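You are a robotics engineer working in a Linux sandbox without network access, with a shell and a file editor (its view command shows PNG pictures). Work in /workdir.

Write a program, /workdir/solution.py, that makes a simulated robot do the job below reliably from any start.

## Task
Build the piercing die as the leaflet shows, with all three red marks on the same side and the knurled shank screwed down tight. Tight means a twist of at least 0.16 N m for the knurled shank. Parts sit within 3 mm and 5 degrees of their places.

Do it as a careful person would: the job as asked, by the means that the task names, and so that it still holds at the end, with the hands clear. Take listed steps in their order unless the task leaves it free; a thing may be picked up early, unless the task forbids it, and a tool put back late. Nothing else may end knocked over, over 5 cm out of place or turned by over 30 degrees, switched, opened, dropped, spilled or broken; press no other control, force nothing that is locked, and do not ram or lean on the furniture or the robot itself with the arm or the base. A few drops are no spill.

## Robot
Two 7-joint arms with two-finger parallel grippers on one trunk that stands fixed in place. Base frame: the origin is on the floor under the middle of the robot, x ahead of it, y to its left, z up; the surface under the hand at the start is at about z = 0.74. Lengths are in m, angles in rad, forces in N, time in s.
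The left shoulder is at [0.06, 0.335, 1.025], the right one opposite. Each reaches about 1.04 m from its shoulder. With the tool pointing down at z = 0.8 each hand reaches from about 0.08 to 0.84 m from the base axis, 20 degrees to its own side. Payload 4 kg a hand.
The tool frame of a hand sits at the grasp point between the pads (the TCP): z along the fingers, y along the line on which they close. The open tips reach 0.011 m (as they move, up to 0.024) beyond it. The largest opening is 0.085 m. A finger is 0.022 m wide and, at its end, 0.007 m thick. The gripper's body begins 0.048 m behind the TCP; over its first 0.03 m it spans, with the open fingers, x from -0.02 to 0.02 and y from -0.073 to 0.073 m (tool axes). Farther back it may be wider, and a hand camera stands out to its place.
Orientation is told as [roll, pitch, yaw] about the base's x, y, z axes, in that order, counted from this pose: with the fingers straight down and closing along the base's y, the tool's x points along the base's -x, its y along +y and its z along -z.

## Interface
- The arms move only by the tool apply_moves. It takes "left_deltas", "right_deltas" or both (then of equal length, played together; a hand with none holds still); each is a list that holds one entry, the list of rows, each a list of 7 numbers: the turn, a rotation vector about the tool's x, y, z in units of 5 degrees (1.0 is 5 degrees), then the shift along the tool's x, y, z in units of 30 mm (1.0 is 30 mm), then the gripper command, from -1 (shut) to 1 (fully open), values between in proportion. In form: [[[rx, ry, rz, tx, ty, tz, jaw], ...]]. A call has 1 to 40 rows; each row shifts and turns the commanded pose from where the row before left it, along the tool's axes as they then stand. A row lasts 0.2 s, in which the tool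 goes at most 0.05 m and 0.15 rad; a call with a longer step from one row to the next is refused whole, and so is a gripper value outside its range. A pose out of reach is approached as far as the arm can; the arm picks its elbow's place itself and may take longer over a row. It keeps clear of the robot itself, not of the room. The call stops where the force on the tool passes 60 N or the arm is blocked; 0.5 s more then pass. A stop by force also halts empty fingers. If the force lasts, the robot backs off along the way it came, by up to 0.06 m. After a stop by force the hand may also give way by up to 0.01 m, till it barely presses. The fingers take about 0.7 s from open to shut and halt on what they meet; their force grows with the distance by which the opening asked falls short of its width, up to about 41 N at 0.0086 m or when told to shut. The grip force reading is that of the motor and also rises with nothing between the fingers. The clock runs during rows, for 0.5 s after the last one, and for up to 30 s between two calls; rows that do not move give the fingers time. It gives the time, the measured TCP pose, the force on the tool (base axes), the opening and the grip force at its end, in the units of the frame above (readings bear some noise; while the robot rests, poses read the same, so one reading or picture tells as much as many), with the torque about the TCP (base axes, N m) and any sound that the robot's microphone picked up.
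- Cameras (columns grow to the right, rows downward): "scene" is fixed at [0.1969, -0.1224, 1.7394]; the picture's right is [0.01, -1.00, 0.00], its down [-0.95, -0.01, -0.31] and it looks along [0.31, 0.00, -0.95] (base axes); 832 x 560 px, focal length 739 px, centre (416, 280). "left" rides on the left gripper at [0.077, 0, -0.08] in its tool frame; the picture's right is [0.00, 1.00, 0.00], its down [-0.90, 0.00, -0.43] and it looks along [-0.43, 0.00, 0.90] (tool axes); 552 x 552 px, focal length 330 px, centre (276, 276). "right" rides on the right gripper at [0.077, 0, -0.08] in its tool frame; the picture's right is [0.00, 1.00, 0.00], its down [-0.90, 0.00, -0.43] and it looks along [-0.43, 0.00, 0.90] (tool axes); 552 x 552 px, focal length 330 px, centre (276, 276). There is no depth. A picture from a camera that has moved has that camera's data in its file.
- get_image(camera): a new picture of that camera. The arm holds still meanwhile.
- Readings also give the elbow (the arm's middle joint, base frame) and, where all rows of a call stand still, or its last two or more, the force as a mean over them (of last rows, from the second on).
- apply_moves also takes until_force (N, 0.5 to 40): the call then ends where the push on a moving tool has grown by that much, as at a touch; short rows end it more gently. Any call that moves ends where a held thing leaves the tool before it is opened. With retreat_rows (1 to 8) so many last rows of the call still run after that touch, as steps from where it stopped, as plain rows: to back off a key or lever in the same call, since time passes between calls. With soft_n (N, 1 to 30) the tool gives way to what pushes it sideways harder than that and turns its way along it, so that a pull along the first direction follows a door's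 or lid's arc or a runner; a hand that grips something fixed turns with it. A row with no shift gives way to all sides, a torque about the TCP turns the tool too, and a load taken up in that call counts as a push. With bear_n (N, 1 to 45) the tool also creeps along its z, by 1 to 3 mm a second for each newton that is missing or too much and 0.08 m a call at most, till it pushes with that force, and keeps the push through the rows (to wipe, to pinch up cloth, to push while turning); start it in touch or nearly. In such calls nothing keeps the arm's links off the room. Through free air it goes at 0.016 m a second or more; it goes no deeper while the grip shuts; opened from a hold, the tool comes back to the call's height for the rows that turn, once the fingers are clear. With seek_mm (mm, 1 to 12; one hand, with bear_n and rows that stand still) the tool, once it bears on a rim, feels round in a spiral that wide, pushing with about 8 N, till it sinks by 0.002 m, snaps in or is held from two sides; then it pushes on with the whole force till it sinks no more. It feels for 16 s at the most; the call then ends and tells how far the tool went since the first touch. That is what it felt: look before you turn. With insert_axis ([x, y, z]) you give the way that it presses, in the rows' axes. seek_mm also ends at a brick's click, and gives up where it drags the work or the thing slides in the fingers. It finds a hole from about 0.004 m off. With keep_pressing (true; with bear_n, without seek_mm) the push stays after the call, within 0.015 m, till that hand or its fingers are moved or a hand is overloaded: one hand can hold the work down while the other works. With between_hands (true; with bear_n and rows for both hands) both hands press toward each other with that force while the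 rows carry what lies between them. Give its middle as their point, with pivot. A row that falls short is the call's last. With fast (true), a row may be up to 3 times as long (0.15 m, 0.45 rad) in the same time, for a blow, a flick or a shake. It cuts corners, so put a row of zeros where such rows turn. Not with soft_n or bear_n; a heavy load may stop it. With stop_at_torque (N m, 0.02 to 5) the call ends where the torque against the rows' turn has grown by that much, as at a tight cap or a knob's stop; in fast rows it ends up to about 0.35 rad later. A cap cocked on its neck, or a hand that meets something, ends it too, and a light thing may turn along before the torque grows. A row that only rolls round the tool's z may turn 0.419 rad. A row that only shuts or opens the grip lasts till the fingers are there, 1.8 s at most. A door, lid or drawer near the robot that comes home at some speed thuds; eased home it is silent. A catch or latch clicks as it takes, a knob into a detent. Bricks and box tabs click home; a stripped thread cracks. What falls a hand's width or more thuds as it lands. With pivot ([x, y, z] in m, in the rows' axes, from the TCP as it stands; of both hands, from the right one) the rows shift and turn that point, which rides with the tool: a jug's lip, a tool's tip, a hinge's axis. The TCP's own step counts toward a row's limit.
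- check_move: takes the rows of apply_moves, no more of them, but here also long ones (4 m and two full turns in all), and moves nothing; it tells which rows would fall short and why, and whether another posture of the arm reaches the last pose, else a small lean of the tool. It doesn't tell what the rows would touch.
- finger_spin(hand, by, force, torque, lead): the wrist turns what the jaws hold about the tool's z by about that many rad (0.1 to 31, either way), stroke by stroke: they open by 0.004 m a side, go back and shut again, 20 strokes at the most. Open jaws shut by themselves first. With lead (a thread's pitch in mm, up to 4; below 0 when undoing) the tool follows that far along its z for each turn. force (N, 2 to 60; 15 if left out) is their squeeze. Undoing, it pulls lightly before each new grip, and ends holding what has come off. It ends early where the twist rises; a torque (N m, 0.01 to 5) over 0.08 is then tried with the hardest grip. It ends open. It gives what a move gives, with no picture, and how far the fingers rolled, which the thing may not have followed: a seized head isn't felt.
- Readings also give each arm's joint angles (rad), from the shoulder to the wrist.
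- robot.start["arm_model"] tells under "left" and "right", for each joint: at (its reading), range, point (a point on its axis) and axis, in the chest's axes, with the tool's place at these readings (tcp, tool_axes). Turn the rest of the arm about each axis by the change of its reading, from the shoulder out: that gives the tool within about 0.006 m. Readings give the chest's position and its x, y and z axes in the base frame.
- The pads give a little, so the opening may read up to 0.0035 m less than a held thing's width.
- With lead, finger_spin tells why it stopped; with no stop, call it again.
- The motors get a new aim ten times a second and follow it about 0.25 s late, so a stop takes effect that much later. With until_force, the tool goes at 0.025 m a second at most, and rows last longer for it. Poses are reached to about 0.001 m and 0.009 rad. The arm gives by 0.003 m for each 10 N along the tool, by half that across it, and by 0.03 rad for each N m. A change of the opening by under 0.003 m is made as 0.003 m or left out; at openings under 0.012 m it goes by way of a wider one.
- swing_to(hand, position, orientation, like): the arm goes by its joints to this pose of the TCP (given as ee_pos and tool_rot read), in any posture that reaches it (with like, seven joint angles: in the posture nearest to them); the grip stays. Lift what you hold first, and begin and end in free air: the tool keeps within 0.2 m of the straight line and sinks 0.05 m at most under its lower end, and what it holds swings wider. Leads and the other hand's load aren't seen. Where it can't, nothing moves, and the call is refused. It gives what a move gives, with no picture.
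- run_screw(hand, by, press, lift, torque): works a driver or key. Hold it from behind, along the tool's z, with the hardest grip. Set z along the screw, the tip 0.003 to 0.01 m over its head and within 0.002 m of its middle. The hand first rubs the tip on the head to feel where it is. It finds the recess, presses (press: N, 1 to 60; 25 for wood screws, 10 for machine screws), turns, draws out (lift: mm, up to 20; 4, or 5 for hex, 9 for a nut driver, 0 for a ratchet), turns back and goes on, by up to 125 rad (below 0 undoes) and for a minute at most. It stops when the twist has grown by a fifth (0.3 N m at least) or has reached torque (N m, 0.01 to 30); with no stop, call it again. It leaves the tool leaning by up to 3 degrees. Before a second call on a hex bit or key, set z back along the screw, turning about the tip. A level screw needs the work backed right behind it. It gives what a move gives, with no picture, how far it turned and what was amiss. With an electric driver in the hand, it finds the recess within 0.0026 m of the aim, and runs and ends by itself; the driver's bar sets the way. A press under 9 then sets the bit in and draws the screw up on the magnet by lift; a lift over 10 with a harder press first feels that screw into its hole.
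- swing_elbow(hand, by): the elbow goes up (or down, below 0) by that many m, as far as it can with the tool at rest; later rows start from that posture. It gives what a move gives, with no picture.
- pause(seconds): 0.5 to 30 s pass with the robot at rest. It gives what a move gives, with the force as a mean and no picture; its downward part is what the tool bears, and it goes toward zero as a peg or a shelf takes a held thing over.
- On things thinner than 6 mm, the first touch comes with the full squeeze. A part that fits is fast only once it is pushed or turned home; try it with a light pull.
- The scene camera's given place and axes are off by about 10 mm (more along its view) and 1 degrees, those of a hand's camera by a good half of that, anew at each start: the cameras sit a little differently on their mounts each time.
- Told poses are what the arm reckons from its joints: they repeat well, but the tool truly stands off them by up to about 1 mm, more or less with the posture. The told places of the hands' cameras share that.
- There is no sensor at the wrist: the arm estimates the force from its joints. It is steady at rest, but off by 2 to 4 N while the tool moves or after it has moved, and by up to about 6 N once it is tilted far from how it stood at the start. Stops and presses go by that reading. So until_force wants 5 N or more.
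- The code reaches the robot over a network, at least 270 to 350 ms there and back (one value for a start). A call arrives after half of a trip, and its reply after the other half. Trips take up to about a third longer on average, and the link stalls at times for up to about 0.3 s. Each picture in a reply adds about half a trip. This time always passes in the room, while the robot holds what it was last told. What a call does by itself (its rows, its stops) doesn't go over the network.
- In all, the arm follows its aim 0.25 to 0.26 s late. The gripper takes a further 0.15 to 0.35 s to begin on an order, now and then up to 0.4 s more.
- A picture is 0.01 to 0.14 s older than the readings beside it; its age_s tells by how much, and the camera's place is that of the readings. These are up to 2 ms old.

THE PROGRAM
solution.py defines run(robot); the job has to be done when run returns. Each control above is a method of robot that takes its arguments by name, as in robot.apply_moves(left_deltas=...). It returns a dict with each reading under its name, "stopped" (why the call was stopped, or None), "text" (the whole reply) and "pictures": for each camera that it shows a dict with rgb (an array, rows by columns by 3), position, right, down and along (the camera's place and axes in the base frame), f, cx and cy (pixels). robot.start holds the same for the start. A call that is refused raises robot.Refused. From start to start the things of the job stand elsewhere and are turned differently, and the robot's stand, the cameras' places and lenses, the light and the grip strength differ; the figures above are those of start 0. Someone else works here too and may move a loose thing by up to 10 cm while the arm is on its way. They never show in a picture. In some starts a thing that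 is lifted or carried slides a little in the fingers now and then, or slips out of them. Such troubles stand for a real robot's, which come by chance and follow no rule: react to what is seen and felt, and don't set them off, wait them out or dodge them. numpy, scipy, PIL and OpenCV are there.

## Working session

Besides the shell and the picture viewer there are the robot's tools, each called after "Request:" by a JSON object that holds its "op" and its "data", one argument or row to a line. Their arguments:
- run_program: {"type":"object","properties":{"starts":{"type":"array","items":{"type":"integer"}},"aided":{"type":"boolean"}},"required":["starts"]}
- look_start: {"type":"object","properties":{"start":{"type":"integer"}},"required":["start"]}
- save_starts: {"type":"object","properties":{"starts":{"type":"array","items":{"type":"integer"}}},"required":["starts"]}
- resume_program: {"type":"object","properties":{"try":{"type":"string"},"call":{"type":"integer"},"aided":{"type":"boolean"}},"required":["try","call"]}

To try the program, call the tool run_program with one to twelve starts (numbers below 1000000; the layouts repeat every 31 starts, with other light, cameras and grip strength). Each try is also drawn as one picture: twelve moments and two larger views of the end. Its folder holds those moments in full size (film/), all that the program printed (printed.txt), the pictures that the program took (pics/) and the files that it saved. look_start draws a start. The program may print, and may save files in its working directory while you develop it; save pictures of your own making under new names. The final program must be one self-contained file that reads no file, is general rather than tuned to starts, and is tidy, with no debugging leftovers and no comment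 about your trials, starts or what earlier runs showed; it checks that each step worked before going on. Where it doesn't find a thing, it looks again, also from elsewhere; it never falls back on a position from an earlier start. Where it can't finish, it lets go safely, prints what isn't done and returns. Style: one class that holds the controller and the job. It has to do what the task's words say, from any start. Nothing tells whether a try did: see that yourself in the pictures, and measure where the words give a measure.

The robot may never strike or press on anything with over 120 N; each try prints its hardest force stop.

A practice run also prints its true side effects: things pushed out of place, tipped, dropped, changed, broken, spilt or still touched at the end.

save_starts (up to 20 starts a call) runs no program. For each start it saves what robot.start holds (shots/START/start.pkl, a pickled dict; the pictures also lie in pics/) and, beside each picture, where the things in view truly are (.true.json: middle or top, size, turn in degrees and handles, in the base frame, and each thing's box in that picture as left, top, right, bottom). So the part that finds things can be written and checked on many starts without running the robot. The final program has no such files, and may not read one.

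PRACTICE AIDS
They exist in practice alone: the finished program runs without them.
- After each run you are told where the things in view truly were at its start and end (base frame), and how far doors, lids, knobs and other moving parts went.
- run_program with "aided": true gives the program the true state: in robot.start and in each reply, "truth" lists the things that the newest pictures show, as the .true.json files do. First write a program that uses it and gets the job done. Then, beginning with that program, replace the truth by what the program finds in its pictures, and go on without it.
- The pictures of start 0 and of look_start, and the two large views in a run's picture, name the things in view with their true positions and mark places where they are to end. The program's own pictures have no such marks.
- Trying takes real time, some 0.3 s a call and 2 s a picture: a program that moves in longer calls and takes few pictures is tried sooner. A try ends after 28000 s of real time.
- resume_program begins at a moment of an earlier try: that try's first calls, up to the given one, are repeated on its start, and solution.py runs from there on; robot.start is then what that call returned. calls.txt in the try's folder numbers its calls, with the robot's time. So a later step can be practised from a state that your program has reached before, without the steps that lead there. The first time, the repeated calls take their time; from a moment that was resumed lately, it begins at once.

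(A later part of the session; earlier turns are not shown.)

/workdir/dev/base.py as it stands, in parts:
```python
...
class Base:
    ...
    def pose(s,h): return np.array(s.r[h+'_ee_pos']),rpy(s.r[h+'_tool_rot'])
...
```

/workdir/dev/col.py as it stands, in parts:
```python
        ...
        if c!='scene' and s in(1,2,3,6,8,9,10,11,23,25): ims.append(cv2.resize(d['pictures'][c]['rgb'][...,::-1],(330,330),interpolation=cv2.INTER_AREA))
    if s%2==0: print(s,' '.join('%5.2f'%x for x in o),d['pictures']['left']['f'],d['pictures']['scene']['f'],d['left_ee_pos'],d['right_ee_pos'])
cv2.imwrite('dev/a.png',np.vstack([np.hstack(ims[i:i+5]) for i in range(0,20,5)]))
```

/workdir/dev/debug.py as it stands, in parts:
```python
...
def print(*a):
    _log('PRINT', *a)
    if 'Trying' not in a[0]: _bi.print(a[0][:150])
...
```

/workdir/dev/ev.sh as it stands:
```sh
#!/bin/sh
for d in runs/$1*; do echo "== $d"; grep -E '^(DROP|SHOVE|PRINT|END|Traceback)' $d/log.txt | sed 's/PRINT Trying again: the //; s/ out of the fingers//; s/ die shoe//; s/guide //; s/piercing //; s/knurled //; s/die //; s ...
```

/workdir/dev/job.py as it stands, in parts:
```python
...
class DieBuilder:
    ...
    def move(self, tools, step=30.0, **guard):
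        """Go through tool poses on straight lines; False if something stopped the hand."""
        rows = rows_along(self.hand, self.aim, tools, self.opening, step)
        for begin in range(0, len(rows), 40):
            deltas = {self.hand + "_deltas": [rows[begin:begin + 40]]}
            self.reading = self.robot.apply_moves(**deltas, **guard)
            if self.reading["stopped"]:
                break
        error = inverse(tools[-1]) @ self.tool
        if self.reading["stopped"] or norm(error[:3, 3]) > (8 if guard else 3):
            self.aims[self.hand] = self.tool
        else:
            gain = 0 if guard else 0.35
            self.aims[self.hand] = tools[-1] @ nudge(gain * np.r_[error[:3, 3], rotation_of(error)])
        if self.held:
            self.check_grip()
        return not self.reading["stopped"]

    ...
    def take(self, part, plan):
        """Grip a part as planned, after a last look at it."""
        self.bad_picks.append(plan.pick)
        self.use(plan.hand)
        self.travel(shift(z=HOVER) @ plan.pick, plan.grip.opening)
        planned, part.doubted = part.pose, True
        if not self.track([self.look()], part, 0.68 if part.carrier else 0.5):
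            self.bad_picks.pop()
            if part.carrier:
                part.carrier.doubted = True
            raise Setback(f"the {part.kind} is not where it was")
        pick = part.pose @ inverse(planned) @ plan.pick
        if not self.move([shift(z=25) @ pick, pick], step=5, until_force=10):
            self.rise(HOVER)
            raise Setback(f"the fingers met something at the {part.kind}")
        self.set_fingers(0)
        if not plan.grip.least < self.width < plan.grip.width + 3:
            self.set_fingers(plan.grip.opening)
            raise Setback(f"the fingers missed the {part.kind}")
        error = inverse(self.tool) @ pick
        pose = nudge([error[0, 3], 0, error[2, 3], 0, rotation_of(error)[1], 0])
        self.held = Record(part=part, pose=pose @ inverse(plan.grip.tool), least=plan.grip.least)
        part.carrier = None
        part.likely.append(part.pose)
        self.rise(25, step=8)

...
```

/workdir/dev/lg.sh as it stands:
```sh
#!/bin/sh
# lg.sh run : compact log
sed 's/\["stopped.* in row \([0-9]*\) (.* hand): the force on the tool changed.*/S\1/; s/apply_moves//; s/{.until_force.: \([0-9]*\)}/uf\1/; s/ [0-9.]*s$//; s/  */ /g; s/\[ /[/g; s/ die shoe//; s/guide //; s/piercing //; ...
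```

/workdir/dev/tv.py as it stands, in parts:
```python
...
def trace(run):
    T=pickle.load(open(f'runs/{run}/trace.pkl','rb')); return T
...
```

Request:
{"op": "run_program", "data": {
  "starts": [33,35,36,38,40,41],
  "aided": true
}}

```text
start 33: the program ran to its end; ended at 2103 s after 610 calls; force stops 0; side effects: die spring1 on the floor; picture: runs/017_start33/film.png
truly, at the start (base frame, m): guide pillar middle [0.742, 0.189, 0.806], turned -123.0 degrees; die spring middle [0.67, 0.078, 0.789], turned -123.0 degrees; guide bush middle [0.685, 0.226, 0.774], turned -123.0 degrees; guide pillar middle [0.709, 0.139, 0.806], turned -123.0 degrees; die spring middle [0.613, 0.115, 0.789], turned -123.0 degrees; guide bush middle [0.648, 0.169, 0.774], turned -123.0 degrees; die block middle [0.456, -0.304, 0.774], turned -75.0 degrees; die insert middle [0.516, -0.273, 0.774], turned -75.0 degrees; piercing punch middle [0.562, -0.26, 0.77], turned -75.0 degrees; die insert middle [0.528, -0.319, 0.774], turned -75.0 degrees; piercing punch middle [0.574, -0.307, 0.77], turned -75.0 degrees; die insert middle [0.541, -0.366, 0.774], turned -75.0 degrees; piercing punch middle [0.587, -0.353, 0.77], turned -75.0 degrees; upper die shoe middle [0.721, -0.1, 0.77], turned -93.0 degrees; knurled shank middle [0.765, -0.392, 0.769], turned -11.0 degrees; punch board middle [0.518, -0.345, 0.752], turned -75.0 degrees
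truly, at the end (base frame, m): guide pillar middle [0.58, -0.166, 0.808], turned 109.0 degrees; die spring middle [0.58, -0.034, 0.797], turned -134.0 degrees; guide bush middle [0.684, 0.226, 0.774], turned -123.0 degrees; guide pillar middle [0.58, -0.034, 0.808], turned -142.0 degrees; guide bush middle [0.647, 0.169, 0.774], turned -123.0 degrees; die block middle [0.58, -0.1, 0.772], turned -90.0 degrees; die insert middle [0.589, -0.115, 0.772], turned -60.0 degrees; piercing punch middle [0.562, -0.26, 0.77], turned -75.0 degrees; die insert middle [0.563, -0.1, 0.772], turned -75.0 degrees; piercing punch middle [0.574, -0.307, 0.77], turned -75.0 degrees; die insert middle [0.588, -0.086, 0.772], turned 75.0 degrees; piercing punch middle [0.587, -0.353, 0.77], turned -75.0 degrees; upper die shoe middle [0.723, -0.102, 0.77], turned -96.0 degrees; knurled shank middle [0.765, -0.392, 0.769], turned -11.0 degrees; punch board middle [0.518, -0.345, 0.752], turned -75.0 degrees
Giving up: the die spring is nowhere to be seen. Not fitted: upper die shoe, knurled shank, die spring, guide bush, guide bush, piercing punch, pierci

start 35: the program ran to its end; ended at 1320 s after 494 calls; force stops 0; side effects: none; picture: runs/017_start35/film.png
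truly, at the start (base frame, m): guide pillar middle [0.574, 0.262, 0.806], turned -82.0 degrees; die spring middle [0.593, 0.131, 0.789], turned -82.0 degrees; guide bush middle [0.507, 0.252, 0.774], turned -82.0 degrees; guide pillar middle [0.583, 0.202, 0.806], turned -82.0 degrees; die spring middle [0.526, 0.121, 0.789], turned -82.0 degrees; guide bush middle [0.516, 0.185, 0.774], turned -82.0 degrees; die block middle [0.519, -0.218, 0.774], turned -86.0 degrees; die insert middle [0.584, -0.198, 0.774], turned -86.0 degrees; piercing punch middle [0.632, -0.195, 0.77], turned -86.0 degrees; die insert middle [0.587, -0.246, 0.774], turned -86.0 degrees; piercing punch middle [0.635, -0.243, 0.77], turned -86.0 degrees; die insert middle [0.591, -0.294, 0.774], turned -86.0 degrees; piercing punch middle [0.639, -0.291, 0.77], turned -86.0 degrees; upper die shoe middle [0.682, -0.026, 0.77], turned -96.0 degrees; knurled shank middle [0.476, -0.439, 0.769], turned -115.0 degrees; pillar board middle [0.55, 0.187, 0.75], turned -82.0 degrees
truly, at the end (base frame, m): guide pillar middle [0.53, -0.097, 0.808], turned -63.0 degrees; guide bush middle [0.53, -0.097, 0.842], turned -120.0 degrees; guide pillar middle [0.53, 0.035, 0.808], turned -86.0 degrees; die spring middle [0.53, -0.097, 0.797], turned -96.0 degrees; guide bush middle [0.53, 0.035, 0.842], turned -90.0 degrees; die block middle [0.53, -0.031, 0.772], turned -90.0 degrees; upper die shoe middle [0.53, -0.031, 0.836], turned -90.0 degrees; punch board middle [0.573, -0.269, 0.752], turned -86.0 degrees; pillar board middle [0.55, 0.187, 0.75], turned -82.0 degrees
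The die is built and the shank is tight.

start 36: the program ran to its end; ended at 1370 s after 464 calls; force stops 0; side effects: die pillar0 was dropped, not set down; die spring0 was dropped, not set down; die spring1 was dropped, not set down; picture: runs/017_start36/film.png
truly, at the start (base frame, m): guide pillar middle [0.603, 0.199, 0.806], turned -77.0 degrees; die spring middle [0.632, 0.07, 0.789], turned -77.0 degrees; guide bush middle [0.537, 0.184, 0.774], turned -77.0 degrees; guide pillar middle [0.617, 0.14, 0.806], turned -77.0 degrees; die spring middle [0.566, 0.055, 0.789], turned -77.0 degrees; guide bush middle [0.552, 0.117, 0.774], turned -77.0 degrees; die block middle [0.607, -0.329, 0.774], turned -72.0 degrees; die insert middle [0.665, -0.294, 0.774], turned -72.0 degrees; piercing punch middle [0.711, -0.279, 0.77], turned -72.0 degrees; die insert middle [0.68, -0.339, 0.774], turned -72.0 degrees; piercing punch middle [0.726, -0.324, 0.77], turned -72.0 degrees; die insert middle [0.695, -0.385, 0.774], turned -72.0 degrees; piercing punch middle [0.741, -0.37, 0.77], turned -72.0 degrees; upper die shoe middle [0.69, -0.122, 0.77], turned -92.0 degrees; knurled shank middle [0.437, -0.255, 0.769], turned 54.0 degrees; punch board middle [0.672, -0.365, 0.752], turned -72.0 degrees
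truly, at the end (base frame, m): guide pillar middle [0.555, -0.167, 0.808], turned -64.0 degrees; die spring middle [0.557, -0.035, 0.797], turned -25.0 degrees; guide bush middle [0.555, -0.167, 0.842], turned -106.0 degrees; guide pillar middle [0.556, -0.035, 0.808], turned -116.0 degrees; die spring middle [0.554, -0.167, 0.797], turned -155.0 degrees; guide bush middle [0.556, -0.035, 0.842], turned -91.0 degrees; die block middle [0.556, -0.101, 0.772], turned -91.0 degrees; upper die shoe middle [0.556, -0.102, 0.836], turned -91.0 degrees; knurled shank middle [0.556, -0.102, 0.867], turned 56.0 degrees; punch board middle [0.672, -0.365, 0.752], turned -72.0 degrees
The die is built and the shank is tight.

start 38: the program ran to its end; ended at 1238 s after 461 calls; force stops 0; side effects: none; picture: runs/017_start38/film.png
truly, at the start (base frame, m): guide pillar middle [0.763, 0.256, 0.806], turned -97.0 degrees; die spring middle [0.747, 0.125, 0.789], turned -97.0 degrees; guide bush middle [0.696, 0.264, 0.774], turned -97.0 degrees; guide pillar middle [0.756, 0.197, 0.806], turned -97.0 degrees; die spring middle [0.68, 0.133, 0.789], turned -97.0 degrees; guide bush middle [0.688, 0.197, 0.774], turned -97.0 degrees; die block middle [0.641, -0.21, 0.774], turned -93.0 degrees; die insert middle [0.707, -0.198, 0.774], turned -93.0 degrees; piercing punch middle [0.755, -0.201, 0.77], turned -93.0 degrees; die insert middle [0.705, -0.246, 0.774], turned -93.0 degrees; piercing punch middle [0.753, -0.249, 0.77], turned -93.0 degrees; die insert middle [0.702, -0.294, 0.774], turned -93.0 degrees; piercing punch middle [0.75, -0.297, 0.77], turned -93.0 degrees; upper die shoe middle [0.754, -0.026, 0.77], turned -96.0 degrees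; knurled shank middle [0.412, -0.155, 0.769], turned 126.0 degrees; pillar board middle [0.721, 0.191, 0.75], turned -97.0 degrees
truly, at the end (base frame, m): guide pillar middle [0.604, -0.117, 0.808], turned -148.0 degrees; die spring middle [0.604, 0.015, 0.797], turned -113.0 degrees; guide bush middle [0.605, -0.117, 0.842], turned -135.0 degrees; guide pillar middle [0.604, 0.015, 0.808], turned -118.0 degrees; die spring middle [0.604, -0.117, 0.797], turned -120.0 degrees; guide bush middle [0.604, 0.015, 0.842], turned -115.0 degrees; die block middle [0.603, -0.051, 0.772], turned -90.0 degrees; die insert middle [0.586, -0.051, 0.772], turned -84.0 degrees; piercing punch middle [0.613, -0.036, 0.83], turned -42.0 degrees; upper die shoe middle [0.604, -0.051, 0.836], turned -90.0 degrees; knurled shank middle [0.604, -0.051, 0.867], turned 129.0 degrees; punch board middle [0.688, -0.267, 0.752], turned -93.0 degrees
The die is built and the shank is tight.

start 40: the program ran to its end; ended at 1095 s after 436 calls; force stops 0; side effects: none; picture: runs/017_start40/film.png
truly, at the start (base frame, m): guide pillar middle [0.572, 0.23, 0.806], turned -119.0 degrees; die spring middle [0.508, 0.115, 0.789], turned -119.0 degrees; guide bush middle [0.513, 0.263, 0.774], turned -119.0 degrees; guide pillar middle [0.543, 0.178, 0.806], turned -119.0 degrees; die spring middle [0.449, 0.148, 0.789], turned -119.0 degrees; guide bush middle [0.48, 0.204, 0.774], turned -119.0 degrees; die block middle [0.508, -0.215, 0.774], turned -90.0 degrees; die insert middle [0.574, -0.201, 0.774], turned -90.0 degrees; piercing punch middle [0.622, -0.201, 0.77], turned -90.0 degrees; die insert middle [0.574, -0.249, 0.774], turned -90.0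 degrees; piercing punch middle [0.622, -0.249, 0.77], turned -90.0 degrees; die insert middle [0.574, -0.297, 0.774], turned -90.0 degrees; piercing punch middle [0.622, -0.297, 0.77], turned -90.0 degrees; upper die shoe middle [0.658, -0.055, 0.77], turned -72.0 degrees; knurled shank middle [0.635, -0.452, 0.769], turned 81.0 degrees; punch board middle [0.558, -0.271, 0.752], turned -90.0 degrees
truly, at the end (base frame, m): guide pillar middle [0.53, -0.116, 0.808], turned -34.0 degrees; die spring middle [0.53, 0.016, 0.797], turned -87.0 degrees; guide bush middle [0.53, -0.116, 0.842], turned -150.0 degrees; guide pillar middle [0.53, 0.016, 0.808], turned -131.0 degrees; die spring middle [0.53, -0.116, 0.797], turned -136.0 degrees; guide bush middle [0.53, 0.016, 0.842], turned -135.0 degrees; die block middle [0.53, -0.05, 0.772], turned -90.0 degrees; piercing punch middle [0.539, -0.064, 0.83], turned -75.0 degrees; die insert middle [0.513, -0.05, 0.772], turned -133.0 degrees; piercing punch middle [0.513, -0.05, 0.83], turned -95.0 degrees; upper die shoe middle [0.53, -0.05, 0.836], turned -90.0 degrees; knurled shank middle [0.53, -0.05, 0.867], turned 128.0 degrees; punch board middle [0.558, -0.271, 0.752], turned -90.0 degrees; pillar board middle [0.508, 0.186, 0.75], turned -119.0 degrees
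The die is built and the shank is tight.

start 41: the program ran to its end; ended at 1071 s after 418 calls; force stops 0; side effects: none; picture: runs/017_start41/film.png
truly, at the start (base frame, m): guide pillar middle [0.65, 0.279, 0.806], turned -126.0 degrees; die spring middle [0.572, 0.172, 0.789], turned -126.0 degrees; guide bush middle [0.595, 0.319, 0.774], turned -126.0 degrees; guide pillar middle [0.615, 0.23, 0.806], turned -126.0 degrees; die spring middle [0.517, 0.212, 0.789], turned -126.0 degrees; guide bush middle [0.555, 0.264, 0.774], turned -126.0 degrees; die block middle [0.543, -0.2, 0.774], turned -121.0 degrees; die insert middle [0.607, -0.221, 0.774], turned -121.0 degrees; piercing punch middle [0.648, -0.246, 0.77], turned -121.0 degrees; die insert middle [0.582, -0.262, 0.774], turned -121.0 degrees; piercing punch middle [0.624, -0.287, 0.77], turned -121.0 degrees; die insert middle [0.558, -0.303, 0.774], turned -121.0 degrees; piercing punch middle [0.599, -0.328, 0.77], turned -121.0 degrees; upper die shoe middle [0.717, 0.002, 0.77], turned -89.0 degrees; knurled shank middle [0.76, -0.297, 0.769], turned -176.0 degrees; punch board middle [0.557, -0.273, 0.752], turned -121.0 degrees
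truly, at the end (base frame, m): guide pillar middle [0.58, -0.066, 0.808], turned 162.0 degrees; die spring middle [0.58, 0.066, 0.797], turned -134.0 degrees; guide bush middle [0.581, -0.066, 0.842], turned -162.0 degrees; guide pillar middle [0.58, 0.066, 0.808], turned -166.0 degrees; die spring middle [0.58, -0.066, 0.797], turned -156.0 degrees; guide bush middle [0.579, 0.066, 0.842], turned -149.0 degrees; die block middle [0.58, 0.0, 0.772], turned -90.0 degrees; die insert middle [0.588, -0.015, 0.772], turned -107.0 degrees; piercing punch middle [0.589, -0.015, 0.83], turned -104.0 degrees; die insert middle [0.563, 0.0, 0.772], turned -137.0 degrees; die insert middle [0.588, 0.015, 0.772], turned 59.0 degrees; piercing punch middle [0.589, 0.014, 0.83], turned -64.0 degrees; upper die shoe middle [0.58, 0.0, 0.836], turned -89.0 degrees; knurled shank middle [0.58, 0.0, 0.867], turned 177.0 degrees; punch board middle [0.557, -0.273, 0.752], turned -121.0 degrees; pillar board middle [0.581, 0.242, 0.75], turned -126.0 degrees
The die is built and the shank is tight.
```

```bash
cd /workdir && W=1500 sh dev/ev.sh 017; ls runs/017_start33
```

```text
== runs/017_start33
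DROP block 7 12|fingers have no room at the block.|2 block is not where it was.|SHOVE block [ 827.8 -240.9 728.9] t86.6 y-15.4 [-13. 144. 0.]|fingers have no room at the block.|DROP insert 1 9|DROP insert 9 12|DROP pillar 4 19|DROP pillar 14 32|DROP spring 2 17|DROP spring 5 18|PRINT Giving up: the spring is nowhere to be seen. Not fitted: upper, |END t 2102.4 cpu 755|

== runs/017_start35
DROP block 2 9|DROP insert 6 8|DROP insert 6 9|SHOVE lower [529.7 -50.6 754. ] t0.0 y-0.0 [-0. 26. 0.]|insert does not go into its seat.|DROP pillar 1 11|DROP pillar 8 25|DROP spring 5 10|DROP spring 9 15|PRINT The is built and the shank is tight.|END t 1319.6 cpu 306|

== runs/017_start36
DROP block 1 11|DROP insert 2 8|DROP insert 1 10|DROP insert 2 14|DROP pillar 13 15|DROP pillar 14 27|SHOVE lower [580. -98.1 754. ] t0.0 y0.4 [-32. -0. 0.]|SHOVE pillar [642.3 -93.3 749.9] t90.0 y-90.2 [-10. 39. 0.]|pillar is not in its seat.|DROP spring 9 13|DROP spring 12 14|upper is not where it was.|PRINT The is built and the shank is tight.|END t 1370.1 cpu 281|

== runs/017_start38
DROP block 4 9|DROP insert 7 12|SHOVE lower [630.2 -49.6 754. ] t0.0 y0.2 [-32. -0. 0.]|insert does not go into its seat.|DROP insert 5 11|DROP insert 1 13|DROP pillar 6 18|DROP pillar 6 34|DROP spring 6 13|DROP spring 1 20|PRINT The is built and the shank is tight.|END t 1238.1 cpu 168|

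== runs/017_start40
block slipped.|DROP block 5 8|block slipped.|fingers missed the insert.|DROP insert 2 9|DROP pillar 1 10|DROP pillar 17 28|2 pillar slipped.|DROP spring 8 9|DROP spring 2 15|spring slipped.|PRINT The is built and the shank is tight.|END t 1094.4 cpu 147|

== runs/017_start41
DROP block 2 10|DROP insert 1 8|DROP insert 1 10|DROP insert 10 11|insert does not go into its seat.|DROP pillar 6 10|DROP pillar 14 28|DROP spring 2 10|DROP spring 1 18|PRINT The is built and the shank is tight.|END t 1070.5 cpu 118|

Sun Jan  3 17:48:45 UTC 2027
calls.txt
film
film.png
log.txt
pics
printed.txt
solution.py
trace.pkl
```

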